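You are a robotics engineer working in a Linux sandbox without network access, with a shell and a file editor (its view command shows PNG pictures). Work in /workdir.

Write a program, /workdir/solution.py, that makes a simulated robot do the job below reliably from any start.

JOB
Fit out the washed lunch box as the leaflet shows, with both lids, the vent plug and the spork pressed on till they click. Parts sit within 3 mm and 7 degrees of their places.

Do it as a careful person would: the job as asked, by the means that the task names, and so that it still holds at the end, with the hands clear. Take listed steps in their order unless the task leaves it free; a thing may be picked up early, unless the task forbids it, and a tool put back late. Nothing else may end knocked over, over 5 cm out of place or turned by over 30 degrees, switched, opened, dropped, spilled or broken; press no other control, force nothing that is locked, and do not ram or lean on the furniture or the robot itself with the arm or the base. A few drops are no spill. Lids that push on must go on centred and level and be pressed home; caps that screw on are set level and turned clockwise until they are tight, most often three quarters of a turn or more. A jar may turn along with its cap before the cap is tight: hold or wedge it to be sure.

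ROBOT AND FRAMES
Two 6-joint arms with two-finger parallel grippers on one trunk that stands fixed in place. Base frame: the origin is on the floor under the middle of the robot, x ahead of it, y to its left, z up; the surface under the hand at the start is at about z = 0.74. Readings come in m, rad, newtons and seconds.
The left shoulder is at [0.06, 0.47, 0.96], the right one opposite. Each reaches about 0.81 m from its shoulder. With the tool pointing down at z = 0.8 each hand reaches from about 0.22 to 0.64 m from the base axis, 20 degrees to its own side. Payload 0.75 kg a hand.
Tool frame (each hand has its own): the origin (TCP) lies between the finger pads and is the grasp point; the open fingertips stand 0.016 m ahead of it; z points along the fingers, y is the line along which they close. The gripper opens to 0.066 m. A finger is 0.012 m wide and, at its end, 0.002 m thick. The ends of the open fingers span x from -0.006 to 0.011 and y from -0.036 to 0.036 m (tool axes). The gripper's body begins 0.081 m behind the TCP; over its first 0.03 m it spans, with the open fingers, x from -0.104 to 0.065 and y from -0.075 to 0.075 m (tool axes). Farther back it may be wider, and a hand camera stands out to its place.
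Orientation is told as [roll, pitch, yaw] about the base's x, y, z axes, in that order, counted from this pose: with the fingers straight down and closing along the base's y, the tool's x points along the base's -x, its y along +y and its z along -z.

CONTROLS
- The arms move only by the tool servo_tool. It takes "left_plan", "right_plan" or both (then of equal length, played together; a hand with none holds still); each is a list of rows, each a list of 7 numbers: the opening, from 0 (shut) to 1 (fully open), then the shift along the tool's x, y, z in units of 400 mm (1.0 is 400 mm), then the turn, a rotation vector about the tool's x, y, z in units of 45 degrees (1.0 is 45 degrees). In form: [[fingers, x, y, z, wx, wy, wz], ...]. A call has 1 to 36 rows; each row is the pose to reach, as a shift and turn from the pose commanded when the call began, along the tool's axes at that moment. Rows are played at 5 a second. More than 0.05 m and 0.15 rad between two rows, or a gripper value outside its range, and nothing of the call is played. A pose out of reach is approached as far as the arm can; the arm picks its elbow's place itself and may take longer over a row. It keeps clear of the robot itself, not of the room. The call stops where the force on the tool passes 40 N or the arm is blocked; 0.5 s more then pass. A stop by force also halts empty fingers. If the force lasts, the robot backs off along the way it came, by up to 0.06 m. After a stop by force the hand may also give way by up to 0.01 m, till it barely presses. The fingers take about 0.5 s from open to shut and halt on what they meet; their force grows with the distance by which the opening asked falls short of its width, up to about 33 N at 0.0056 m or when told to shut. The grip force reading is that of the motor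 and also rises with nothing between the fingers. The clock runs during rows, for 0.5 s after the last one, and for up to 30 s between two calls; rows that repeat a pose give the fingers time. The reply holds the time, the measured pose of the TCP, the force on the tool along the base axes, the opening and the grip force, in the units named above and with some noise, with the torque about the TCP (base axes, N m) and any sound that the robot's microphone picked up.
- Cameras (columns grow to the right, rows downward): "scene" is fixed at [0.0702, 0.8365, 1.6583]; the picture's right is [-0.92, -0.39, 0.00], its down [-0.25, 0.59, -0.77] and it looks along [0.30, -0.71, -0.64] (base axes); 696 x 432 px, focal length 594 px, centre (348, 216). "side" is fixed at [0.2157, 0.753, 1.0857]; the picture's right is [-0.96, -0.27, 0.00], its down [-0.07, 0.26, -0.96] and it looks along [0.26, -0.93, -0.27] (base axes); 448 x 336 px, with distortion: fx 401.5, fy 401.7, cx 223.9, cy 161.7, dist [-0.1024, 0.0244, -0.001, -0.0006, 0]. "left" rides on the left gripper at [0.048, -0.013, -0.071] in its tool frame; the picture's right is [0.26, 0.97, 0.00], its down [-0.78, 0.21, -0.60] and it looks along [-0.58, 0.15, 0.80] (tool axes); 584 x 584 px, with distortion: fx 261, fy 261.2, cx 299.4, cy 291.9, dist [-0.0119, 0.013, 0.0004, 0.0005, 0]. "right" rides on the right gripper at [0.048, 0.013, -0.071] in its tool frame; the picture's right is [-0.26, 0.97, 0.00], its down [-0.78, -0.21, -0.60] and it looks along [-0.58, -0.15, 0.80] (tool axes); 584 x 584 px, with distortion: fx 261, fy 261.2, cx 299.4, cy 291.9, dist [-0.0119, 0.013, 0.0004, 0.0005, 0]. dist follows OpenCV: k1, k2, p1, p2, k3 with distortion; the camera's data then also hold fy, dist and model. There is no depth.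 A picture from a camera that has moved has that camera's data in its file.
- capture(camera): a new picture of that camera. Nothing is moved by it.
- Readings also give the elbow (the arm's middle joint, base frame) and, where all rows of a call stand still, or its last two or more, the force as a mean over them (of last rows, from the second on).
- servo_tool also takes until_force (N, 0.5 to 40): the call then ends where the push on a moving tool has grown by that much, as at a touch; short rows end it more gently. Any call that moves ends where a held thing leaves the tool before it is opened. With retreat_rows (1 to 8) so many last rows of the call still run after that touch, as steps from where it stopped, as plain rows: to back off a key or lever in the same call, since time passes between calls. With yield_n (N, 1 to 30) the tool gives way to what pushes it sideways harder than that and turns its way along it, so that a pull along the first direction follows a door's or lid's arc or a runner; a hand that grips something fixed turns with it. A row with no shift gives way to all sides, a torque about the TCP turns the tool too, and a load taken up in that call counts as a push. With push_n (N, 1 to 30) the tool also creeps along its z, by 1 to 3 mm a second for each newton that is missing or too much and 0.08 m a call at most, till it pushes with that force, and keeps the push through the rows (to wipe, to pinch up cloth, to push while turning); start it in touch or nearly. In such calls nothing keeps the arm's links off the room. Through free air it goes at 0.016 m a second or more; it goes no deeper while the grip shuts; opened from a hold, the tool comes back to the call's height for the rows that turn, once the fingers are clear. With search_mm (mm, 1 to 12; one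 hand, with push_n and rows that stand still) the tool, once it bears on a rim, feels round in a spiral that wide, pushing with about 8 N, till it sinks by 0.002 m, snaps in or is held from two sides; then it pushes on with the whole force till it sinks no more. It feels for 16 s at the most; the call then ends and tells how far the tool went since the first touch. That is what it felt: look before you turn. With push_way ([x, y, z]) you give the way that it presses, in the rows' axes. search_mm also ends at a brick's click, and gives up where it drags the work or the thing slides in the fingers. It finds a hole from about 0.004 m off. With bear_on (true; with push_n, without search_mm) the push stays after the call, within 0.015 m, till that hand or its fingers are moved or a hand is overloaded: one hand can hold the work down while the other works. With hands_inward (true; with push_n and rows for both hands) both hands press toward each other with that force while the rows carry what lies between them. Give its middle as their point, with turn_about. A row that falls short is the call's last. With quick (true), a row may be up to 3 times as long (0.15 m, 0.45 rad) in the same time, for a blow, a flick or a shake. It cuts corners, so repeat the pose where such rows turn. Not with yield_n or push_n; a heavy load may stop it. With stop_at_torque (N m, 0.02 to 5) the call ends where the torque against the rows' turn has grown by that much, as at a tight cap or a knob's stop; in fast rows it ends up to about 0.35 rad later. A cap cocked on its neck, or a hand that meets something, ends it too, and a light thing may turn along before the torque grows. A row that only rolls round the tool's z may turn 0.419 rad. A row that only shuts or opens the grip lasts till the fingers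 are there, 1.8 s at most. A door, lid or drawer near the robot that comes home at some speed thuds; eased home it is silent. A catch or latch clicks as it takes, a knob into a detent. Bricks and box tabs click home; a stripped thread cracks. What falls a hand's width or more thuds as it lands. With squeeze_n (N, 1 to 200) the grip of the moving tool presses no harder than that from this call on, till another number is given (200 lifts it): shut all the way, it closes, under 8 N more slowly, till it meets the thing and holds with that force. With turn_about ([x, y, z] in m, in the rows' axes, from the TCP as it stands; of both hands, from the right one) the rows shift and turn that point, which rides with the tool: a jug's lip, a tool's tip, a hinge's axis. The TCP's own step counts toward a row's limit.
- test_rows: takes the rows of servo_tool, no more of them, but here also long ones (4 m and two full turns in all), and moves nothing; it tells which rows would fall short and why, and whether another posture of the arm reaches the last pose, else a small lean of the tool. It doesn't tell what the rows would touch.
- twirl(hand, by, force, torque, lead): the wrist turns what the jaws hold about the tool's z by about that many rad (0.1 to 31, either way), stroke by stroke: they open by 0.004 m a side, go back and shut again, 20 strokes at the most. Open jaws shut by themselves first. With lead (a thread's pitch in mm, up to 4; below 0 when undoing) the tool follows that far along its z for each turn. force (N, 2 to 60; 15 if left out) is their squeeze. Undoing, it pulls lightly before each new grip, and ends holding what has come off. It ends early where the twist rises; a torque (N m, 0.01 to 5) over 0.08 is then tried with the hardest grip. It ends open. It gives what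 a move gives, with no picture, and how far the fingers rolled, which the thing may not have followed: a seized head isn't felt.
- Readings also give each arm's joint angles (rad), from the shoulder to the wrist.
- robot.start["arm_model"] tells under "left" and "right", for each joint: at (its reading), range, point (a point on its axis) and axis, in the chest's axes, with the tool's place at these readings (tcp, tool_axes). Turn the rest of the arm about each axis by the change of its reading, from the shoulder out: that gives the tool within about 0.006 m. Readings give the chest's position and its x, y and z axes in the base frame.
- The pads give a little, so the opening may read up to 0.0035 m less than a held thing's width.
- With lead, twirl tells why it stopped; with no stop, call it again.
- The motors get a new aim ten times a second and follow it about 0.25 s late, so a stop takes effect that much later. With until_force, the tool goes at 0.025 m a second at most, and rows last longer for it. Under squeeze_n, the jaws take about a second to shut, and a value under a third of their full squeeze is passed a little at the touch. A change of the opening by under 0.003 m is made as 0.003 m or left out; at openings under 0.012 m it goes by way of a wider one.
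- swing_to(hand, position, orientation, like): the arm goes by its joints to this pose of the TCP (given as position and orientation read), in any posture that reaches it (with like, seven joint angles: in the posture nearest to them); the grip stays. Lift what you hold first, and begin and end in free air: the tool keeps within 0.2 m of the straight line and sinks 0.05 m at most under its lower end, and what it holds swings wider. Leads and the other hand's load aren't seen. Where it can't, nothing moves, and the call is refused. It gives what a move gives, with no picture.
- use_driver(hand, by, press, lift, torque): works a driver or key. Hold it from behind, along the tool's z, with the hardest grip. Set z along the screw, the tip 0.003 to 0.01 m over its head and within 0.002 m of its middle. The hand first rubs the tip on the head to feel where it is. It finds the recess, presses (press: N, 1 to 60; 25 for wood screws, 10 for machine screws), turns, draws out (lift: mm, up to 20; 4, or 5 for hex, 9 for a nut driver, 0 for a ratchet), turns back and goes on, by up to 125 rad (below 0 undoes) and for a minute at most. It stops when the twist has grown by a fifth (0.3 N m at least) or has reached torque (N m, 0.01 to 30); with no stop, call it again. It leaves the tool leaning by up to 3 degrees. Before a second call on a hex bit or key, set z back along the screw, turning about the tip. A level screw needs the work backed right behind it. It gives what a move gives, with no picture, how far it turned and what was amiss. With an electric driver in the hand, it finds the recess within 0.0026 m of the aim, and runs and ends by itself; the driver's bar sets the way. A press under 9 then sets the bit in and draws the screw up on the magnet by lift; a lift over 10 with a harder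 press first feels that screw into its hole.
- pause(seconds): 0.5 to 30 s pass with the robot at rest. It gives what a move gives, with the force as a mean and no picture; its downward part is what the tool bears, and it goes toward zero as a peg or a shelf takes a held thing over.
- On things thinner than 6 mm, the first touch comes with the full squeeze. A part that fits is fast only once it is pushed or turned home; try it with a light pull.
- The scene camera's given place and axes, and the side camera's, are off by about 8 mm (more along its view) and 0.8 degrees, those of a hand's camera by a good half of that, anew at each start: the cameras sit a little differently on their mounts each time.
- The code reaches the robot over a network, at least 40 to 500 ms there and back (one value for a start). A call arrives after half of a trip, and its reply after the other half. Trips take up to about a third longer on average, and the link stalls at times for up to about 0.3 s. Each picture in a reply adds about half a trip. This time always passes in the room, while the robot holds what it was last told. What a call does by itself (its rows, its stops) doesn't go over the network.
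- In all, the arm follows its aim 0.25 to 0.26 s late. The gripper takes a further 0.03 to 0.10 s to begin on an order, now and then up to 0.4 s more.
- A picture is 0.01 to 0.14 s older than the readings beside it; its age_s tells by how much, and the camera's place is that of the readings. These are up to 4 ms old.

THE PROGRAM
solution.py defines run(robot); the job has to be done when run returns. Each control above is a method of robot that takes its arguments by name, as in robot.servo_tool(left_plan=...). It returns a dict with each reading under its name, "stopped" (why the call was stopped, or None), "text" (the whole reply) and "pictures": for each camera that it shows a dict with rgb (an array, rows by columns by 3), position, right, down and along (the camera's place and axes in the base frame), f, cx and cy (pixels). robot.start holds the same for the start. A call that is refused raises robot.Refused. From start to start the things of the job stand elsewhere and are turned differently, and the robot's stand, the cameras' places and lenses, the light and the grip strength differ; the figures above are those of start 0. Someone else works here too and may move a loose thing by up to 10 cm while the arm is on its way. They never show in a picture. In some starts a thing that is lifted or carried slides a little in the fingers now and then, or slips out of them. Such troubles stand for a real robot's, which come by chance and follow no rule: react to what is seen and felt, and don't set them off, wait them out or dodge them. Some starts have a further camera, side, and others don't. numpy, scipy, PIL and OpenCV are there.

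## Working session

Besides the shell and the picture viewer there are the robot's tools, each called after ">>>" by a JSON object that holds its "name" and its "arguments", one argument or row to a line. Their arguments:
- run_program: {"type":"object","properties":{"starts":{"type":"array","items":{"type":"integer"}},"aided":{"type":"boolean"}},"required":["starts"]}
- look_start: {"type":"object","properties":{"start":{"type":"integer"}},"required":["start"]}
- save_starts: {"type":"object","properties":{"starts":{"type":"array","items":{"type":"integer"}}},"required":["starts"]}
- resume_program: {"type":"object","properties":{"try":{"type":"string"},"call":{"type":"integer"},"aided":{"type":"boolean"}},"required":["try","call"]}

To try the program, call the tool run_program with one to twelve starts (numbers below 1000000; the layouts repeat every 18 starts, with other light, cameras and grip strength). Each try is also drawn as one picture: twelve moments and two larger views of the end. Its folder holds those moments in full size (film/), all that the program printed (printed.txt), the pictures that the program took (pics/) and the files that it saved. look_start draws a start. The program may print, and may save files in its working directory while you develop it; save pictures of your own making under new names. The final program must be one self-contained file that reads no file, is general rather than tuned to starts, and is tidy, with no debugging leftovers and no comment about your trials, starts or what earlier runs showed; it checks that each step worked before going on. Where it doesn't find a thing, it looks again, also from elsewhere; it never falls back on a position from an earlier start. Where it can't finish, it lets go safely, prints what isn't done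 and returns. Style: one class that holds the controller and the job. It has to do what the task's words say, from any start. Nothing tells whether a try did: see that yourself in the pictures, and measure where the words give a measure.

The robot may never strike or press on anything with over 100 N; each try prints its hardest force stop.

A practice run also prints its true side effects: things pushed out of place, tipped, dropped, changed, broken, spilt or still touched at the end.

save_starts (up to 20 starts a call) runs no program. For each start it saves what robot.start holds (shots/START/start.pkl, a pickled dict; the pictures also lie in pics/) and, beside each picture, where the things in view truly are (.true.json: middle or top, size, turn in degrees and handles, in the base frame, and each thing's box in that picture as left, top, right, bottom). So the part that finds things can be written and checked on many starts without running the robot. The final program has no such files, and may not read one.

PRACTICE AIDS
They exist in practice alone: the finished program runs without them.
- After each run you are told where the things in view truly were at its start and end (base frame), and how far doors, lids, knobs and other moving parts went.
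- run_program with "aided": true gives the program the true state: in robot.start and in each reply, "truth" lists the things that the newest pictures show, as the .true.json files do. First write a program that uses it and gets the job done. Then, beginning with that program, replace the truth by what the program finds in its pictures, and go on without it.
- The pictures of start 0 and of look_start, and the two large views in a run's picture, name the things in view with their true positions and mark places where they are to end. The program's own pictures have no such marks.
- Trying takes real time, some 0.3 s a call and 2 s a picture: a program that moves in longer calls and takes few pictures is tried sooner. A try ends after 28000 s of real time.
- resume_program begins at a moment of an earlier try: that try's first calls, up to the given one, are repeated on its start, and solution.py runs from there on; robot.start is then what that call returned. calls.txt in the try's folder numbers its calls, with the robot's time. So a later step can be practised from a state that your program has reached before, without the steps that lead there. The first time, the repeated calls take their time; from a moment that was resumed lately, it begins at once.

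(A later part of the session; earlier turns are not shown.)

```bash
cd /workdir/tools; sed -n 880,1290p final.py
```

```text
                poses[own] = self.true_pose(hand, joints[own], errors) @ arm.mount @ nudge(errors[9:]) @ boxes[own]
                priors += [errors[:9] / ERROR_SPREAD[:9], arm.mount_weight @ (errors[9:] - arm.mount_seen)]
            unlevel = np.c_[poses[:, 2, 3] - TABLE, poses[:, 2, 1], poses[:, 2, 0]] / doubt[:, 2:5]
            moves = inv(poses[:-1]) @ poses[1:]
            moved = np.c_[moves[:, :2, 3], np.sin(2 * yaw_of(moves)) / 2] / link_doubt
            data = np.vstack([unlevel, moved])
            size = norm(data, axis=1, keepdims=True) / softness + 1e-9
            return np.concatenate([(data * np.sqrt(np.log1p(size ** 2)) / size).ravel()] + priors)

        scaled = np.concatenate([self.arms[hand].errors / ERROR_SPREAD for hand in HANDS])
        for softness in (10, 2):
            scaled = least_squares(misses, scaled, max_nfev=12).x
        for hand, errors in zip(HANDS, scaled.reshape(2, -1) * ERROR_SPREAD):
            self.arms[hand].errors = errors

    # ------------------------------------------------------------ finding things

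    def patches(self, view, piece, height):
        """Where the patches of a piece's colour and size would lie at this height, the largest first."""
        mask = np.uint8(self.colour_map(view, piece.colour) > 0.5) & (1 - view.fingers)
        _, _, stats, middles = cv2.connectedComponentsWithStats(
            cv2.morphologyEx(mask, cv2.MORPH_CLOSE, np.ones((3, 3), np.uint8)))
        spots = self.ground(view, middles, height)
        scale = view.focal[0] / norm(spots - self.camera(view)[:3, 3], axis=1)
        extent = stats[:, 2:4].max(1) / scale / norm(np.ptp(piece.points, axis=0))
        likely = ((extent > 0.3) & (extent < 1.7) & (stats[:, 4] > 25)
                  & (spots[:, :2] > WORKSPACE[0]).all(1) & (spots[:, :2] < WORKSPACE[1]).all(1))
        return spots[sorted(np.flatnonzero(likely[1:]) + 1, key=lambda k: -stats[k, 4])[:6]]

    def discover(self, view, name, spread=STANDING):
        """The best fit of an upright thing anywhere in the picture, or None."""
        model, found = SHAPES[name], []
        middle = model.pieces[0].points.mean(0)
        for foot in (self.fitted[name][2, 3],) if name in self.fitted else FEET.get(name, (0,)):
            for x, y, _ in self.patches(view, model.pieces[0], TABLE + foot + middle[2]):
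                for flip in (0, np.pi) if model.symmetry == 360 else (0,):
                    pose = level(x, y, TABLE + foot, flip) @ frame(position=-middle * (1, 1, 0))
                    yaws = np.arange(-90, 90, 10) * DEG if model.symmetry else (0,)
                    fit = self.search(view, name, pose, 0.01 + 0.25 * model.size.max(), yaws, spread)
                    if self.credible(name, fit) and self.stands_free(view, name, fit.pose):
                        fit.upright = flatten(fit.pose, TABLE + foot)
                        found.append(fit)
        return max(found, key=lambda fit: fit.merit, default=None)

    @staticmethod
    def credible(name, fit):
        return fit.support > 0.55 and fit.count >= (40 if SHAPES[name].size.max() > 0.1 else 12)

    def stands_free(self, view, name, pose):
        """Rules out the leaflet's pictures, and the box's ring in place of the pot."""
        if self.leaflet is not None:
            sight = apply(inv(self.leaflet), np.linspace(self.camera(view)[:3, 3], pose[:3, 3], 40))
            if ((sight[:, 0] > LEAFLET_SLOPE * sight[:, 2]) & (abs(sight[:, 1]) < LEAFLET_WIDTH / 2 + 0.015)).any():
                return False
        return name != "pot" or not self.over_box(pose[:3, 3])

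    def over_box(self, spot):
        return "box" in self.where and (abs(apply(inv(self.where["box"]), spot[None])[0, :2]) < (0.095, 0.06)).all()

    def find_step(self, views, near, far, length):
        """The middle of a straight line across the table, between near and far, behind which it gets brighter."""
        x, y = np.arange(near, far, 0.002), np.arange(-0.5, 0.45, 0.01)
        points = np.stack(np.broadcast_arrays(x[:, None], y, TABLE), -1)
        shades = []
        for view in views:
            pixels = self.project(view, apply(inv(self.camera(view)), points))
            shade = np.log(self.sample(view.hsv[..., 2].copy(), pixels) + 5)
            unseen = ((pixels < 0) | (pixels > view.image.shape[1::-1])).any(-1) | (self.sample(view.fingers, pixels) > 0)
            shade[unseen] = np.nan
            shades.append(np.clip(shade[4:] - shade[:-4], -0.6, 0.6))
        rise = np.float32(np.nansum(shades, 0) / np.maximum(np.isfinite(shades).sum(0), 1))
        yaws = np.arange(-20, 20.1, 0.5) * DEG
        rows = np.arange(len(rise))[:, None, None] - np.tan(yaws)[:, None] * y / 0.002
        lines = self.sample(rise, np.stack(np.broadcast_arrays(np.arange(len(y)), rows), -1)).reshape(rows.shape)
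        scores = np.maximum(lines - 0.15, 0) @ (abs(y[:, None] - y) < length / 2)
        row, turned, middle = np.unravel_index(scores.argmax(), scores.shape)
        return level(x[row + 2] - np.tan(yaws[turned]) * y[middle], y[middle], TABLE, yaws[turned])

    def viewpoint(self, hand, target, distance, roll=0.0, lean=0.0):
        """A pose from which the camera has the target above the fingers in its picture."""
        toward = np.arctan2(*(target - SHOULDER[hand])[1::-1])
        rolls, leans = np.mgrid[-150:151:15, -10:61:5].reshape(2, -1) * DEG
        poses = (frame(pointing(toward + rolls, leans, toward), target)
                 @ frame(position=(0.14 * distance - 0.048, 0, 0.071 - distance)))
        cost = abs(leans - lean) + 0.4 * abs(rolls - roll) + 30 * np.maximum(0, SAFE_HEIGHT - 0.04 - poses[:, 2, 3])
        cost += 10 * (self.slack(hand, poses) < 0.02) + 10 * (self.body_room(poses) < 0.02) + self.misgiving(poses)
        return poses[cost.argmin()]

    def body_room(self, poses):
        """How far the gripper's body stays from the robot's own stand and from the leaflet."""
        gaps = (apply(poses, GRIPPER_BODY)[..., ::2] - STAND_EDGE).max(-1)
        if self.leaflet is not None:
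            points = apply(inv(self.leaflet) @ poses, GRIPPER_BODY)
            gaps = np.minimum(gaps, np.maximum(LEAFLET_SLOPE * points[..., 2] - points[..., 0],
                                               abs(points[..., 1]) - LEAFLET_WIDTH / 2 - 0.015))
        return gaps.min(-1)

    def misgiving(self, poses):
        """Cost of tool poses for being like those at which something has gone wrong."""
        return sum(4.0 * (norm(poses[..., :2, 3] - pose[:2, 3], axis=-1) < 0.035)
                   * (norm(poses[..., :3, :3] - pose[:3, :3], axis=(-2, -1)) < 0.25) for pose in self.mishaps)

    def look_at(self, hand, target, distance, **options):
        self.travel(hand, self.viewpoint(hand, np.asarray(target), distance, **options))
        return self.look(hand)

    def make_way(self, hand):
        """Park the other hand."""
        other = HANDS[hand == "left"]
        if norm(self.arms[other].goal[:3, 3] - PARKED[other][:3, 3]) > 0.02:
            self.transfer(other, PARKED[other])

    def travel(self, hand, goal):
        self.make_way(hand)
        self.transfer(hand, goal)

    def transfer(self, hand, goal):
        """Go to a pose over the top of everything."""
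        start = self.arms[hand].goal
        poses = [raised(pose, SAFE_HEIGHT - pose[2, 3]) for pose in (start, goal) if pose[2, 3] < SAFE_HEIGHT - 0.005]
        self.move(hand, *(self.within_reach(hand, pose) for pose in poses + [goal]))

    def within_reach(self, hand, pose):
        """The pose, drawn toward the shoulder or pushed away from it as far as the joints demand."""
        inward = (SHOULDER[hand] - pose[:3, 3]) * (1, 1, 0)
        shares = np.outer(np.linspace(0, 0.25, 51), (1, -1)).ravel()
        poses = frame(position=np.outer(shares, inward)) @ pose
        return poses[np.argmax(self.slack(hand, poses) > 0)]

    @staticmethod
    def nearer_hand(spot):
        return min(HANDS, key=lambda hand: norm(spot - SHOULDER[hand]))

    def overview(self, hand, roll=0, lean=15):
        """Pictures of the hand's half of the table."""
        side = np.sign(SHOULDER[hand][1])
        for x, y, own_roll in ((0.35, 0.32, 30), (0.54, 0.3, 15), (0.54, 0.06, 30), (0.35, 0.06, 45)):
            yield self.look_at(hand, (x, side * y, TABLE), 0.36, roll=side * (own_roll + roll) * DEG, lean=lean * DEG)

    def sweep(self, spot=None):
        """Pictures of a spot, and then of the whole table from ever other sides."""
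        if spot is not None:
            for roll in (0, 100, -100):
                yield self.look_at(self.nearer_hand(spot), spot, 0.3, roll=roll * DEG)
        for roll, lean in ((0, 15), (-120, 0), (100, 30)):
            for hand in HANDS:
                yield from self.overview(hand, roll, lean)

    def survey(self):
        """Calibrate both arms on the box, and find everything on the table."""
        views = []
        for hand in HANDS:
            self.transfer(hand, PARKED[hand])
            self.set_opening(hand, FULL_OPENING)
        for hand in HANDS[::-1]:
            views += self.overview(hand)
            self.calibrate_camera(views[-4:])
        for view in views:
            self.sight_box(view)
        if "box" not in self.where and not any(self.sight_box(view) for view in self.sweep()):
            raise RuntimeError("the box is not to be found")
        close = []
        for hand in HANDS:
            for roll, lean, distance in CALIBRATION_VIEWS:
                close.append(self.look_at(hand, self.where["box"][:3, 3] + (0, 0, 0.03), distance,
                                          roll=roll * DEG, lean=lean * DEG))
                self.sight_box(close[-1])
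        self.table_edge = self.find_step(views + close, STAND_EDGE[0], 0.4, 0.75)
        self.leaflet = self.find_step(views + close, 0.56, 0.82, LEAFLET_WIDTH)
        for name in (*SEATS, "rack"):
            fits = [fit for fit in (self.discover(view, name) for view in views) if fit]
            if fits:
                self.lay(name, max(fits, key=lambda fit: fit.merit).upright)
        for name in SEATS:
            if name not in self.where:
                self.locate(name)

    def record(self, name, pose):
        """Note where a thing was found; a fitted one tells where the box is."""
        if name in self.fitted:
            self.where["box"] = pose @ inv(self.fitted[name])
        else:
            self.where[name] = pose

    def lay(self, name, pose):
        """Note where a thing is, and that this is how it rests."""
        self.lying[name] = inv(flatten(pose, TABLE)) @ pose
        self.record(name, pose)
        if name in RIGHTING:
            self.handling[name] = (RIGHTING if lean_of(pose) > FALLEN else HANDLING)[name]

    def has_fallen(self, name):
        return self.handling[name] is RIGHTING.get(name)

    def at_rest(self, name):
        """A thing's last known place, at the height and with the tilt at which it rests."""
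        lying = self.fitted[name] if name in self.fitted else self.lying.get(name, np.eye(4))
        return flatten(self.scene()[name] @ inv(lying), TABLE) @ lying

    def sight_box(self, view):
        fit = self.search(view, "box", self.where["box"], 0.04, spread=LOOSE) if "box" in self.where else None
        if fit:
            flipped = self.fit(view, "box", fit.pose @ frame(about(2, np.pi)), LOOSE, reaches=(3, 2.5))
            fit = flipped if flipped.count > fit.count + 8 else fit
        if not fit or not self.credible("box", fit):
            fit = self.discover(view, "box", LOOSE)
        if fit:
            seen = inv(self.camera(view)) @ fit.pose
            self.note_box(view, fit)
            self.calibrate()
            self.where["box"] = flatten(self.camera(view) @ seen, TABLE)
        return fit is not None

    def inspect(self, name):
        """Look at a thing from close by, anew if it has moved, and tell its ends apart."""
        for _ in range(3):
            target = self.scene()[name][:3, 3]
            view = self.look_at(self.nearer_hand(target), target + (0, 0, 0.02),
                                0.1 + 0.55 * max(SHAPES[name].size.max(), 0.09))
            fit = self.discover(view, name) if len(FEET.get(name, ())) > 1 else None
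            if fit:
                self.lay(name, fit.upright)
            if not self.track(view, name, 0.03):
                return False
            if name in SEATS and name not in self.fitted:
                self.turned_round(view, name)
            if norm(self.scene()[name][:3, 3] - target) < MOVED:
                return True
        return False

    def triangulate(self, views, name, spot):
        """Where the rays through the patches of a thing's colour near this spot meet, or None."""
        across, eyes = [], []
        for view in views:
            spots, eye = self.patches(view, SHAPES[name].fallen[0], spot[2]), self.camera(view)[:3, 3]
            for near in spots[norm(spots - spot, axis=1) < 0.07][:1]:
                across.append(np.eye(3) - np.outer(near - eye, near - eye) / norm(near - eye) ** 2)
                eyes.append(across[-1] @ eye)
        return np.linalg.solve(sum(across), sum(eyes)) if len(eyes) > 1 else None

    def settled(self, name, pose):
        """A measured pose, made exact where the part rests squarely, and how far it was off what it rests on."""
        model = SHAPES[name]
        middle = frame(position=model.fallen[0].points.mean(0))
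        if not model.symmetry:
            pose = pose @ frame(about(2, -np.arctan2(pose[2, 0], pose[2, 1])))
        tipped = frame(about(0, np.round(np.arctan2(pose[2, 1], pose[2, 2]) * 2 / np.pi) * np.pi / 2))
        carrier = pose @ middle @ inv(tipped)
        if lean_of(carrier) < (3.5 if model.symmetry else 14) * DEG:
            pose = flatten(carrier) @ tipped @ inv(middle)
        tops = [TABLE]
        for other, place in self.others(name).items():
            spot = (inv(place) @ carrier)[:2, 3]
            tops += [place[2, 3] + high[2] for low, high in SHAPES[other].solids
                     if (low[:2] < spot).all() and (spot < high[:2]).all()]
        lowest = min(apply(pose, piece.points)[:, 2].min() for piece in model.fallen)
        gap = min(lowest - np.array(tops), key=abs)
        return raised(pose, -gap) if gap < (3 if model.symmetry else 7) * MM else pose, abs(gap)

    def low_viewpoint(self, hand, name, spot):
        """A pose with room round it from which the camera sees a spot as much from the side as may be."""
        tools, opening, scene = frame(position=spot) @ LOW_VIEWS, self.arms[hand].opening, self.others(name)
        cost = self.access(hand, tools, LIFT, opening, scene) + 100 * LOW_VIEWS[:, 2, 3]
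        cost[self.clearance(tools, *gripper(opening), scene) < 0.015] = np.inf
        cost[apply(tools, GRIPPER_BODY)[..., 1].max(-1) > LEFT_BOUND] = np.inf
        return tools[cost.argmin()] if np.isfinite(cost.min()) else self.viewpoint(hand, spot, 0.18, lean=30 * DEG)

    def likely_spots(self, view, name, last):
        """Where a part may lie that shows in a picture, on top of the box or on the table: the two
        spots nearest to where it was last."""
        piece = SHAPES[name].fallen[0]
        high = [spot for spot in self.patches(view, piece, TABLE + 0.068) if self.over_box(spot)]
        spots = [spot for spot in (*high, *self.patches(view, piece, TABLE + 0.015))
                 if self.over_table(spot) and self.stands_free(view, name, frame(position=spot))]
        return sorted(spots, key=lambda spot: norm(spot - last))[:2]

    def over_table(self, spot):
        """Whether a point is over the part of the table that belongs to the job, and at most as high as the box."""
        x, _, z = apply(inv(self.table_edge), spot[None])[0]
        return x > 0 and spot[1] < LEFT_BOUND and -0.008 < z < 0.1

    def study(self, name, spot):
        """Look from three sides how a part lies that may have fallen over; tells whether it is there.
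        One that was on its side is unlikely to have turned end for end."""
        hand = self.nearer_hand(spot)
        aside = np.cross(spot - SHOULDER[hand], (0, 0, 1))
        views = [self.look_at(hand, spot + shift * aside / norm(aside), 0.19) for shift in (-0.06, 0.06)]
        centre = self.triangulate(views, name, spot)
        if centre is None or not self.over_table(centre):
            return False
        self.travel(hand, self.low_viewpoint(hand, name, spot))
        views.append(self.look(hand))
        centre = self.triangulate(views, name, spot)
        if SHAPES[name].fallen[0].colour == "bright":       # only its upper side is lit
            centre[2] -= 0.3 * SHAPES[name].size[0]
        middle = frame(position=SHAPES[name].fallen[0].points.mean(0))
        tilts = np.arange(0, 360 if SHAPES[name].symmetry == 360 else 181, 30) * DEG
        guesses = frame(about(2, np.arange(0, 360, 15) * DEG) @ about(0, tilts)[:, None], centre) @ inv(middle)
        scores = sum(np.array([[self.slide_over(view, name, guess, 0.006)[0] for guess in row] for row in guesses])
                     for view in views)
        axis = self.scene()[name][:2, 2]
        poses, fits = guesses[np.arange(len(tilts)), (scores + 0.03 * guesses[..., :2, 2] @ axis).argmax(1)], []
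        for angle, reaches in ((10, (8, 4, 2.5)), (4, (4, 2.5)), (1.5, (3, 2.5))):
            spread = np.r_[2 * MM, 2 * MM, 0.04 * SHAPES[name].size.max(), np.full(3, angle * DEG)]
            for view in views:
                poses = [self.slide_over(view, name, pose, 0.005)[1] for pose in poses]
                fits.append([self.fit(view, name, pose, spread, pivot=flatten(pose @ middle), reaches=reaches)
                             for pose in poses])
                poses = [fit.pose for fit in fits[-1]]
        last = np.array(fits[-len(views):]).T
        rests, gaps = zip(*(self.settled(name, pose) for pose in poses))
        merits = [sum(fit.merit for fit in each) * (1 - 15 * min(gap, 0.01)) * (1 - 0.3 * (rest[:2, 2] @ axis < -0.7))
                  for each, gap, rest in zip(last, gaps, rests)]
        best = np.argmax(merits)
        if sum(self.credible(name, fit) for fit in last[best]) < 2:
            return False
        self.lay(name, rests[best])
        return self.has_fallen(name) or self.inspect(name)

    def locate(self, name):
        """Make sure where a thing is; search for it if it is not where it was last seen. A part that
        may have fallen over is studied, unless it is the pot and plainly stands."""
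        last = self.scene().get(name)
        wary = last is not None and name in RIGHTING and name in self.shaken
        plain, studied = not wary or name == "pot" and not self.has_fallen(name), []
        if last is not None and plain and self.inspect(name):
            return
        for view in self.sweep(None if last is None else last[:3, 3]):
            fit = self.discover(view, name) if plain else None
            if fit:
                self.lay(name, fit.upright)
                if self.inspect(name):
                    return
            for spot in self.likely_spots(view, name, last[:3, 3]) if wary else ():
                if all(norm(spot - old) > 0.02 for old in studied):
                    studied.append(spot)
                    if self.study(name, spot):
                        return
        self.shaken.add(name)
        raise RuntimeError(f"the {name} is not to be found")

    # ------------------------------------------------------------ planning

    @staticmethod
    def clearance(poses, points, room, scene):
        """How far points that need this room stay from the things when they come down to these poses."""
        least = (apply(poses, points)[..., 2] - room).min(-1) - TABLE + 0.002
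        for name, pose in scene.items():
            if norm(poses[..., :2, 3] - pose[:2, 3], axis=-1).min() > 0.28:
                continue
            local = np.float32(apply(inv(pose) @ poses, points))
            for low, high in SHAPES[name].solids:
                radius = 0 if SHAPES[name].symmetry else high[0]
                x, y = (abs(local[..., k] - (low[k] + high[k]) / 2) - (high[k] - low[k]) / 2 + radius for k in (0, 1))
                beside = np.hypot(np.maximum(x, 0), np.maximum(y, 0)) + np.minimum(np.maximum(x, y), 0) - radius
                least = np.minimum(least, (np.maximum(beside, local[..., 2] - high[2]) - room).min(-1))
        return least

    def crowding(self, poses, opening, scene):
        gap = self.clearance(poses, *gripper(opening), scene)
        return np.where(gap > 0.5 * MM, 3 * ramp(gap, 6 * MM, 0) ** 2, np.inf)

    def strain(self, hand, poses, lift, grips=np.eye(4)):
        """Cost of tool poses, or of grips on things at these poses, and of lifting from them:
        a stretched arm and a leaning tool are clumsy."""
        wrist = (poses[..., :3, :] @ (grips @ (0, 0, -WRIST_TO_TOOL, 1))[..., None])[..., 0]
        wrist -= SHOULDER[hand] + self.arms[hand].errors[6:9]
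        stretch = np.maximum(norm(wrist, axis=-1), norm(wrist + (0, 0, lift), axis=-1))
        slant, down = ((poses[..., 2, :] * grips[..., axis]).sum(-1) for axis in (1, 2))
        cost = (np.maximum(stretch - 0.56, 0) / 0.015) ** 2 + 12 * (1 + down) + 200 * slant ** 2
        return np.where((stretch < 0.6) & (down < -0.55) & (abs(slant) < 0.66), cost, np.inf)

    def access(self, hand, tools, lift, opening, scene):
        """Cost of coming down to these tool poses."""
        cost = self.strain(hand, tools, lift)
        near = np.isfinite(cost)
        if near.any():
            tools = tools[near]
            joints = self.joints_for(hand, np.array([tools, raised(tools, lift)]))
            free = ((joints > JOINT_LOW) & (joints < JOINT_HIGH)).all((0, 2)) & (self.body_room(tools) > 0.012)
            extra = 0.08 * joints[0, :, 5] ** 2 + self.crowding(tools, opening, scene) + self.misgiving(tools)
            cost[near] += np.where(free, extra, np.inf)
        return cost

    def others(self, name):
        return {other: pose for other, pose in self.scene().items() if other != name}

    def grips_at(self, name, pose):
        """Tool poses of each grip on each of a thing's equal turns."""
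        return (pose @ SHAPES[name].turns)[:, None] @ self.handling[name].grips

    def pick_cost(self, hand, name):
        """Cost of each grip. Of slanting fingers the lower one comes to rest first; the spork is seen
        best with its handle under the camera."""
        how, tools = self.handling[name], self.grips_at(name, self.where[name])
        tools[..., 2, 3] += abs(tools[..., 2, 1]) * how.gap / 2
        bowl_first = (name == "spork") & (how.grips[:, 0, 0] > 0)
        return self.access(hand, tools, LIFT, how.width + how.gap, self.others(name)) + 0.8 * bowl_first

    def put_cost(self, hand, name, target, lift):
        how = self.handling[name]
        return self.access(hand, self.grips_at(name, target), lift, how.width + how.release, self.others(name))

    def plan(self, name, target, lift, picks):
        """The best way to take a thing to the target with one grip, or None."""
        plans = []
        for hand, pick in picks.items():
            if np.isfinite(pick).any():
                put = self.put_cost(hand, name, target, lift)
                costs = pick.min(0) + put.min(0)
                best, turns = costs.argmin(), SHAPES[name].turns
```

```bash
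cd /workdir/tools; sed -n 1290,1680p final.py
```

```text
                best, turns = costs.argmin(), SHAPES[name].turns
                plans.append(SimpleNamespace(
                    hand=hand, cost=costs[best], grip=self.handling[name].grips[best],
                    source=self.where[name] @ turns[pick[:, best].argmin()], turn=turns[put[:, best].argmin()]))
        return min((plan for plan in plans if np.isfinite(plan.cost)), key=lambda plan: plan.cost, default=None)

    def meeting_cost(self, hand, grips):
        """Cost of each grip at each place where the hands can meet: the tool leans toward the other
        hand, and the joints keep off their limits, also when it draws back."""
        tools = MEETINGS @ grips[:, None]
        joints = self.joints_for(hand, np.array([tools, tools @ frame(position=(0, 0, -0.07))]))
        slack = np.minimum(joints - JOINT_LOW, JOINT_HIGH - joints).min((0, -1))
        leaning = (tools[..., 2, 2] < -0.5) & (tools[..., 1, 2] * np.sign(SHOULDER[hand][1]) < -0.4)
        return np.where(leaning & (slack > 0.05), 3 * ramp(slack, 0.4, 0) ** 2 + 0.3 * joints[0, ..., 3] ** 2, np.inf)

    def plan_passing(self, name):
        """The best way to take a fallen divider by its edges and pass it to the hand that fits it, or None."""
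        place, upright, plans = SEATS[name], copy(self), []
        upright.handling = HANDLING
        turns, edges, faces = SHAPES[name].turns, self.handling[name].grips, HANDLING[name].grips
        for giver, taker in (HANDS, HANDS[::-1]):
            pick = self.pick_cost(giver, name)[0] + 8 * edges[:, 0, 2] ** 2
            put = upright.put_cost(taker, name, raised(self.seat_pose(name), place.drop), place.stops[0] - place.drop)
            givings, takings = np.argsort(pick)[:40], np.argsort(put.min(0))[:16]
            giving = pick[givings, None] + self.meeting_cost(giver, edges[givings])
            for turned in turns:
                costs = giving[:, None] + put.min(0)[takings, None] + self.meeting_cost(taker, turned @ faces[takings])
                for index in np.argsort(costs.min(-1), axis=None)[:np.isfinite(costs.min(-1)).sum()]:
                    given, taken = divmod(index, len(takings))
                    if gap_between(edges[givings[given]], turned @ faces[takings[taken]]) > 0.008:
                        plans.append(SimpleNamespace(
                            hand=giver, cost=costs[given, taken].min(), grip=edges[givings[given]],
                            source=self.where[name], meeting=MEETINGS[costs[given, taken].argmin()], taker=taker,
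                            turned=turned, new_grip=faces[takings[taken]], turn=turns[put[:, takings[taken]].argmin()]))
                        break
        return min(plans, key=lambda plan: plan.cost, default=None)

    def plan_fitting(self, name):
        if name in DIVIDERS and self.has_fallen(name):
            return self.plan_passing(name)
        place = SEATS[name]
        return self.plan(name, raised(self.seat_pose(name), place.drop), place.stops[0] - place.drop, self.picks(name))

    def picks(self, name):
        return {hand: self.pick_cost(hand, name) for hand in HANDS}

    def seat_pose(self, name, box=None):
        """Where a part belongs, with the box where it is or at these poses."""
        host = SEATS[name].host
        if host == "box":
            return (self.where["box"] if box is None else box) @ SEATS[name].pose
        return (self.scene()[host] if box is None else self.seat_pose(host, box)) @ SEATS[name].pose

    @staticmethod
    def apart(name, poses, other, pose):
        """Gap between the footprints of two things, at least."""
        offset = inv(pose) @ poses
        turned, shift = offset[..., :2, :2], offset[..., :2, 3]
        own, theirs = SHAPES[name].size[:2] / 2, SHAPES[other].size[:2] / 2
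        along_theirs = abs(shift) - theirs - (abs(turned) @ own if SHAPES[name].symmetry else own)
        along_own = (abs(np.einsum("...ij,...i->...j", turned, shift)) - own
                     - (theirs @ abs(turned) if SHAPES[other].symmetry else theirs))
        return np.maximum(along_theirs, along_own).max(-1)

    def table_spots(self, name, pitch, half_width, yaws):
        """Poses at which a thing stands well on the table and short of the leaflet."""
        x, y, yaw = (values.ravel() for values in np.meshgrid(
            np.arange(0.24, 0.6, pitch), np.arange(-half_width, half_width, pitch), yaws))
        poses = level(x, y, TABLE, yaw)
        corners = grid((-500, 500), (-500, 500), 0) * SHAPES[name].size
        return poses[(apply(inv(self.table_edge) @ poses, corners)[..., 0].min(-1) > 0.012)
                     & (apply(inv(self.leaflet) @ poses, corners)[..., 0].max(-1) < -0.03)]

    def reach_cost(self, hand, name, poses, lift, crowding=0):
        """Cost of each grip at each of many poses, by the arm's reach alone."""
        grips = SHAPES[name].turns[:, None] @ self.handling[name].grips
        return np.concatenate([(self.strain(hand, batch[:, None, None], lift, grips) + crowding).min(1)
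                               for batch in np.array_split(poses, 1 + len(poses) // 200)])

    def fitting_cost(self, name, boxes):
        """Cost of fitting a part with the box at each of these poses; a small part may be put down on the way."""
        order = list(SEATS)
        home = level(0, 0)
        scene = {"box": home, **{part: self.seat_pose(part, home) for part in order[:order.index(name)]}}
        tools = self.grips_at(name, raised(self.seat_pose(name, home), SEATS[name].drop))
        crowding = self.crowding(tools, self.handling[name].width + self.handling[name].release, scene)
        picks = np.array([pick.min(0) for pick in self.picks(name).values()])[:, None]
        puts = np.array([self.reach_cost(hand, name, self.seat_pose(name, boxes), SEATS[name].stops[0], crowding)
                         for hand in HANDS])
        detour = 4 + min(picks.min(), 10) if name in SMALL_PARTS else 30
        return np.minimum((picks + puts).min((0, 2)), np.minimum(detour + puts.min((0, 2)), 60))

    def rehearse(self, box, in_the_way):
        """Cost of the rest of the job with the box at this pose, with all obstacles and joint limits."""
        future, cost = copy(self), 0
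        future.where = {name: pose for name, pose in {**self.where, "box": box}.items() if name not in in_the_way}
        future.fitted = dict(self.fitted)
        for name in (name for name in SEATS if name not in self.fitted):
            place, seat = SEATS[name], future.seat_pose(name)
            puts = np.array([future.put_cost(hand, name, raised(seat, place.drop), place.stops[0] - place.drop).min(0)
                             for hand in HANDS])
            picks = np.zeros_like(puts) if name in in_the_way else np.array([pick.min(0) for pick in future.picks(name).values()])
            detour = 4 + picks.min() + puts.min() if name in SMALL_PARTS else np.inf
            cost += min((picks + puts).min(), detour, 60)
            future.fitted[name] = inv(box) @ seat
            future.where.pop(name, None)
        return cost

    def work_place(self):
        """Where the box should stand for the arms to reach what is left to do, and the parts in the way."""
        boxes = self.table_spots("box", 0.012, 0.13, np.arange(0, 360, 15) * DEG)
        boxes = np.concatenate([[self.where["box"]], boxes[boxes[:, 0, 3] < 0.5]])
        blocks = {name: self.apart("box", boxes, name, pose) < ROOM.get(name, 0.025)
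                  for name, pose in self.where.items() if name != "box"}
        picks = self.picks("box")
        moving = 3 + sum(np.where(block, 4 if name in SMALL_PARTS else np.inf, 0) for name, block in blocks.items())
        moving[0] = 0
        free = np.flatnonzero(np.isfinite(moving))
        cost = moving[free] + sum(self.fitting_cost(name, boxes[free]) for name in SEATS if name not in self.fitted)
        cost[1:] += np.min([(pick.min(0) + self.reach_cost(hand, "box", boxes[free[1:]], LIFT)).min(1)
                            for hand, pick in picks.items()], 0) / 2
        rehearsed = {}
        while len(rehearsed) < 30 and free[cost.argmin()] not in rehearsed:
            index = free[cost.argmin()]
            in_the_way = [name for name, block in blocks.items() if index and block[index]]
            plan = self.plan("box", boxes[index], LIFT, picks) if index else SimpleNamespace(cost=0)
            exact = moving[index] + plan.cost / 2 + self.rehearse(boxes[index], in_the_way) if plan else 500
            offsets = inv(boxes[index]) @ boxes[free]
            alike = (norm(offsets[:, :2, 3], axis=1) < 0.03) & (abs(yaw_of(offsets)) < 5 * DEG)
            cost[alike] = np.maximum(cost[alike], exact + 0.01 * (free[alike] != index))
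            rehearsed[index] = exact, boxes[index] if index else None, in_the_way
        return min(rehearsed.values(), key=lambda entry: entry[0])[1:]

    def free_spots(self, name, box, span):
        """Poses on the table, turned by up to the span, that are clear of everything, and how cramped they are."""
        spots = self.table_spots(name, 0.02, 0.34, np.arange(0, span or 1, 30) * DEG)
        scene = list(self.others(name).items()) + [("box", box)]
        gap = np.min([self.apart(name, spots, other, pose) for other, pose in scene], 0)
        return spots[gap > 0.028], 3 * ramp(gap[gap > 0.028], 0.06, 0.028)

    def resting_place(self, name, box):
        """A free spot to which a small part can be taken, and from which it can be fitted."""
        spots, cost = self.free_spots(name, box, SHAPES[name].symmetry)
        picks, seat = self.picks(name), self.seat_pose(name, box)[None]
        rests = {hand: self.reach_cost(hand, name, spots, LIFT) for hand in HANDS}
        cost += np.min([(picks[hand].min(0) + rests[hand]).min(1) for hand in HANDS], 0)
        tidy = 10 * ramp(-self.handling[name].grips[:, 2, 2], np.cos(15 * DEG), np.cos(40 * DEG))
        onward = [(rests[hand] + tidy + self.reach_cost(hand, name, seat, SEATS[name].stops[0])).min(1) for hand in HANDS]
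        cost += np.minimum(np.min(onward, 0), 20) + 3 * norm(spots[:, :2, 3] - self.scene()[name][:2, 3], axis=1)
        for spot in spots[np.argsort(cost)[:20]]:
            plan = self.plan(name, spot, LIFT, picks)
            if plan:
                return spot, plan
        return None, None

    def supposing(self, name, pose):
        """A copy of the job in which a part lies at this pose."""
        future = copy(self)
        future.where, future.lying, future.handling = dict(self.where), dict(self.lying), dict(self.handling)
        future.lay(name, pose)
        return future

    def prospect(self, name, spot):
        """Cost of going on with a part from this spot: of fitting it, or of taking it to stand it up."""
        future = self.supposing(name, spot)
        if future.has_fallen(name) and name not in DIVIDERS:
            from_the_top = future.handling[name].grips[:, 2, 2] < -0.6
            return min(pick[:, from_the_top].min() for pick in future.picks(name).values())
        plan = future.plan_fitting(name)
        return min(plan.cost, 20) if plan else np.inf if name in DIVIDERS else 20

    def righting_place(self, name, box):
        """A free spot on which a fallen part can be stood up, or else be laid handily for going on."""
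        picks = self.picks(name)
        for tilts in ((90, -90),) if name in DIVIDERS else ((0,), (90,)):
            spots, cost = self.free_spots(name, box, 360 if tilts[0] else SHAPES[name].symmetry)
            spots = np.concatenate([spots @ resting(name, tilt * DEG) for tilt in tilts])
            cost = np.tile(cost, len(tilts)) + 10 * np.maximum(0.34 - spots[:, 0, 3], 0)
            reach = np.min([(picks[hand].min(0) + self.reach_cost(hand, name, spots, LIFT)).min(1) for hand in HANDS], 0)
            order = np.argsort(cost + reach)[:np.isfinite(reach).sum()]
            options = []
            for index in order[np.unique(np.geomspace(1, len(order), 120).astype(int)) - 1] if len(order) else ():
                plan = self.plan(name, spots[index], LIFT, picks)
                total = cost[index] + plan.cost + self.prospect(name, spots[index]) if plan else np.inf
                if np.isfinite(total):
                    options.append((total, spots[index], plan))
            if options:
                return min(options, key=lambda option: option[0])[1:]
        return None, None

    def racked(self):
        return [name for name in DIVIDERS if name in self.where and name not in self.shaken]

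    def rack_cost(self, shift):
        """Cost of taking the dividers out of the rack if it were shifted so."""
        racked = {name: shift @ self.where[name] for name in self.racked()}
        scene, cost = {**self.scene(), **racked, "rack": shift @ self.where["rack"]}, 0
        for name, pose in racked.items():
            how, others = self.handling[name], {other: scene[other] for other in scene if other != name}
            cost += min(40, *(self.access(hand, self.grips_at(name, pose), LIFT, how.width + how.gap, others).min()
                              for hand in HANDS))
        return cost

    def plan_towing(self):
        """How to draw the rack a little nearer by one of its dividers, or None if that gains nothing."""
        plans, still = [], self.rack_cost(np.eye(4))
        around = {name: pose for name, pose in self.where.items() if name not in (*self.racked(), "rack")}
        name = min(self.racked(), key=lambda name: self.where[name][0, 3])
        pose, how = self.where[name], self.handling[name]
        tilts = np.arange(-8, 9, 2) * DEG
        tools = (self.grips_at(name, pose).reshape(-1, 1, 4, 4) @ frame(position=PAD) @ frame(about(0, tilts))
                 @ frame(position=-PAD))
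        picks = {hand: (self.access(hand, tools, LIFT, how.width + how.gap, self.others(name)) + 200 * tilts ** 2).ravel()
                 for hand in HANDS}
        tools = tools.reshape(-1, 4, 4)
        for way, yaw in np.mgrid[-40:41:10, -21:22:7].reshape(2, -1).T * (MM, DEG):
            shift = pose @ level(0, way, 0, yaw) @ inv(pose)
            rack = shift @ self.where["rack"]
            offset = inv(self.rack_home) @ rack
            if (norm(offset[:2, 3]) > 0.042 or abs(yaw_of(offset)) > 22 * DEG or rack[0, 3] > self.where["rack"][0, 3]
                    or any(self.apart("rack", rack, other, place) < 0.008 for other, place in around.items())):
                continue
            gain = still - self.rack_cost(shift) - 20 * abs(way) - 2 * abs(yaw)
            for hand, pick in picks.items() if gain > 3 else ():
                costs = pick + self.access(hand, shift @ tools, LIFT, how.width + how.gap, around)
                plans.append(SimpleNamespace(hand=hand, name=name, grip=inv(pose) @ tools[costs.argmin()],
                                             way=way, yaw=yaw, cost=0.2 * costs.min() - gain))
        return min((plan for plan in plans if plan.cost < 0), key=lambda plan: plan.cost, default=None)

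    # ------------------------------------------------------------ handling

    def track(self, view, name, radius=0.012):
        """Update a thing's pose from a picture, searching within the radius; tells whether it is there."""
        pose = self.at_rest(name)
        fit = unmoved = self.fit(view, name, pose, UNMOVED)
        if radius and (fit.support < 0.9 or fit.count < 80):
            fits = [self.search(view, name, pose, radius)]
            if max(fit.support, fits[0].support) < 0.8:
                fits += [self.fit(view, name, level(x * MM, y * MM, 0) @ pose) for x in (-5, 5) for y in (-5, 5)]
            fit = max([unmoved] + fits, key=lambda fit: fit.merit + 4 * (fit is unmoved))
        if not self.credible(name, fit):
            return False
        self.record(name, fit.pose)
        return True

    def turned_round(self, view, name):
        """Tell the ends of a part apart by where its colour shows; true if they had been mistaken."""
        if SHAPES[name].symmetry != 360 or name == "box" or self.has_fallen(name):
            return False
        pieces, pose = SHAPES[name].pieces, self.scene()[name]
        flipped = self.fit(view, name, pose @ frame(about(2, np.pi))).pose
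        evidence = (2 * ramp(self.colour_map(view, pieces[0].colour, True), 0.1, 0.6) - 1) * (1 - view.fingers)
        scores = [np.sum(evidence * self.paint(view, [apply(inv(self.camera(view)) @ each, piece.points)
                                                      for piece in pieces if piece.colour == pieces[0].colour]))
                  for each in (pose, flipped)]
        if scores[1] < scores[0] + 10:
            return False
        self.record(name, flipped)
        return True

    def check_grip(self, view, jostled=False):
        """Measure how the held thing lies in the fingers; tells whether it has slid or tilted there."""
        arm, tool = self.arms[view.hand], self.true_pose(view.hand, view.joints)
        pads, believed, fresh = tool @ frame(position=PAD - (0, 0, 0.003)), tool @ inv(arm.grip), not arm.in_view
        if not self.holds(view.hand):
            raise RuntimeError(f"the {arm.held} has slipped out of the fingers")

        def refit(drop, tilt, spread, reaches):
            start = raised(pads, -drop * MM) @ frame(about(1, tilt * DEG))
            fit = self.fit(view, arm.held, start @ inv(pads) @ believed, spread, pivot=start, reaches=reaches)
            fit.merit = fit.count * fit.support * (1 - 0.003 * abs(drop) - 0.005 * abs(tilt) - 0.05 * (drop * tilt != 0))
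            return fit

        fit = steady = refit(0, 0, PICKED, (7, 4, 2.5)) if fresh else refit(0, 0, IN_HAND, (3, 2.5))
        strained = not fresh and norm(steady.step[:3]) > 1.5 * MM
        if strained or steady.support < 0.8:
            astray = steady.support < (0.4 if not jostled else 0.5 if arm.held in VAGUE_PARTS else 0.8)
            drops = (0, 3, 6, 9, 12) + (-3, -6) * astray
            tilts = (0,) + (-4, 4, -8, 8, -14, 14, -22, 22) * astray
            best = max((refit(drop, tilt, PICKED if fresh else SLIPPED, (4, 2.5)) for drop in drops for tilt in tilts),
                       key=lambda fit: fit.merit)
            slip = step_of(inv(pads) @ best.pose @ inv(believed) @ pads)
            gain = best.support - steady.support
            if (gain > (-0.03 if strained else 0.1) and (best.support > 0.7 or gain > 0.3)
                    and best.count > max(0.75 * arm.in_view, 0.95 * steady.count)
                    and (fresh or norm(slip[:3]) > 2.5 * MM or abs(slip[4]) > 3 * DEG)):
                fit = best
        if fit.support < 0.25:
            raise RuntimeError(f"the {arm.held} lies askew in the fingers")
        if fit is not steady or (fit.support > 0.7 and (fresh or norm(fit.step[3:]) > 0.9 * DEG)):
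            spin = 0 if SHAPES[arm.held].symmetry else yaw_of(inv(believed) @ fit.pose)
            arm.grip, arm.in_view = frame(about(2, spin)) @ inv(fit.pose) @ tool, fit.count
        return fit is not steady

    def holds(self, hand):
        return self.reading[hand + "_width"] > 0.8 * MM

    def straddle(self, hand, name, grip):
        """Bring the open fingers down on both sides of a thing; returns the tool's goal."""
        goal, how = self.where[name] @ grip, self.handling[name]
        self.travel(hand, raised(goal, SAFE_HEIGHT - goal[2, 3]))
        self.set_opening(hand, how.width + how.gap)
        self.move(hand, raised(goal, LIFT))
        view, spot = self.look(hand), self.where[name][:3, 3]
        if not self.track(view, name) or self.turned_round(view, name) or norm(self.where[name][:3, 3] - spot) > MOVED:
            raise RuntimeError(f"the {name} does not lie as expected")
        goal = self.where[name] @ grip
        self.approach(hand, raised(goal, LIFT - 0.012), 2 * MM)
        if not self.lower(hand, goal, 1 * MM) and self.miss(hand)[2] < -0.0035 - abs(goal[2, 1]) * how.gap / 2:
            raise RuntimeError(f"the fingers do not get down beside the {name}")
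        if how.sink:
            self.lower(hand, raised(goal, -how.sink), 3 * MM, 0.002)
        else:
            self.relax(hand)
        return goal

    def close_on(self, hand, name, grip, goal):
        """Shut the fingers, which are meant to be at the goal, and take the thing to be held with this grip."""
        arm, how = self.arms[hand], self.handling[name]
        along = (inv(goal) @ self.tool(hand))[:3, 3] * (1, 0, 1)
        width = self.set_opening(hand, 0)
        tilt = turn_of((inv(goal) @ self.tool(hand))[:3, :3])[1]
        if abs(width - how.width + MM) > 2 * MM + how.sink / 3:
            raise RuntimeError(f"the fingers did not close on the {name}")
        arm.held, arm.grip, arm.in_view = name, grip @ frame(about(1, tilt), along), 0

    def pick(self, name, plan):
        hand, arm = plan.hand, self.arms[plan.hand]
        self.lying[name] = self.lying.get(name, np.eye(4)) @ inv(self.where[name]) @ plan.source
        self.where[name] = plan.source
        if name in TIPPY_PARTS:
            self.shaken.add(name)
        goal = self.straddle(hand, name, plan.grip)
        self.close_on(hand, name, plan.grip, goal)
        arm.source = self.where.pop(name)
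        self.rise(hand, LIFT)
        arm.goal = raised(goal, LIFT)
        self.check_grip(self.look(hand))

    def draw_back(self, hand, opening):
        """Open the fingers in free air, and draw the tool back along its own axis."""
        self.set_opening(hand, opening)
        self.rise(hand, 0.07, axes=self.tool(hand)[:3, :3] @ DOWN)
        self.arms[hand].goal = self.tool(hand)

    def pass_on(self, name, plan):
        """Hold out a divider that is held by its edges, and take it by its tab with the other hand."""
        giver, taker, opening = self.arms[plan.hand], self.arms[plan.taker], HANDLING[name].width + 0.025
        self.carry(plan.hand, plan.meeting)
        self.check_grip(self.look(plan.hand))
        self.set_opening(plan.taker, opening)
        grip = plan.turned @ plan.new_grip
        try:
            self.move(plan.taker, *(self.scene()[name] @ grip @ frame(position=(0, 0, -back)) for back in (0.07, 0.035)))
            fit = self.search(self.look(plan.taker), name, self.scene()[name], 0.012, spread=PASSED)
            if fit.support < 0.4:
                raise RuntimeError(f"the {name} is not seen in the other hand")
            goal = fit.pose @ grip
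            if not self.lower(plan.taker, goal, 1 * MM, 0.01, goal[:3, :3] @ DOWN):
                raise RuntimeError(f"the fingers do not get round the {name}")
            self.relax(plan.taker)
            self.handling[name] = HANDLING[name]
            self.close_on(plan.taker, name, plan.new_grip, goal)
        except RuntimeError:
            self.handling[name] = RIGHTING[name]
            self.draw_back(plan.taker, opening)
            raise
        giver.held = giver.grip = None
        spots, cost = self.free_spots(name, self.where["box"], 360)
        taker.source = spots[np.argmin(cost + self.access(plan.taker, spots @ taker.grip, LIFT, opening, self.others(name)))]
        self.draw_back(plan.hand, RIGHTING[name].width + RIGHTING[name].release)
        self.make_way(plan.taker)
        self.check_grip(self.look(plan.taker))

    def carry(self, hand, target):
        """Take the held thing over the top of everything to above the target, turning it on the way."""
        arm, shoulder = self.arms[hand], SHOULDER[hand]
        start, goal = arm.goal, target @ arm.grip
        height = max(SAFE_HEIGHT - 0.02, goal[2, 3] + 0.012)
        first, last = (self.joints_for(hand, pose) for pose in (start, goal))
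        swing = yaw_of(goal[:, 1:]) - yaw_of(start[:, 1:])
        tilt = turn_of(about(2, swing) @ start[:3, :3] @ goal[:3, :3].T)
        rough = (last - first)[0] - (last - first)[5]
        swing = rough + wrap(swing - rough)
        share = np.linspace(0, 1, 4 + int(max(abs(swing), norm(tilt)) / 0.2))
        ends = [complex(*(pose[:2, 3] - shoulder[:2])) for pose in (start, goal)]
        spots = ends[0] * (ends[1] / ends[0]) ** share
        poses = frame(about(2, swing * (share - 1)) @ turn(np.outer(1 - share, tilt)) @ goal[:3, :3],
                      np.c_[spots.real + shoulder[0], spots.imag + shoulder[1], np.full(len(share), height)])
        self.make_way(hand)
        self.move(hand, *(self.within_reach(hand, pose) for pose in poses))
```

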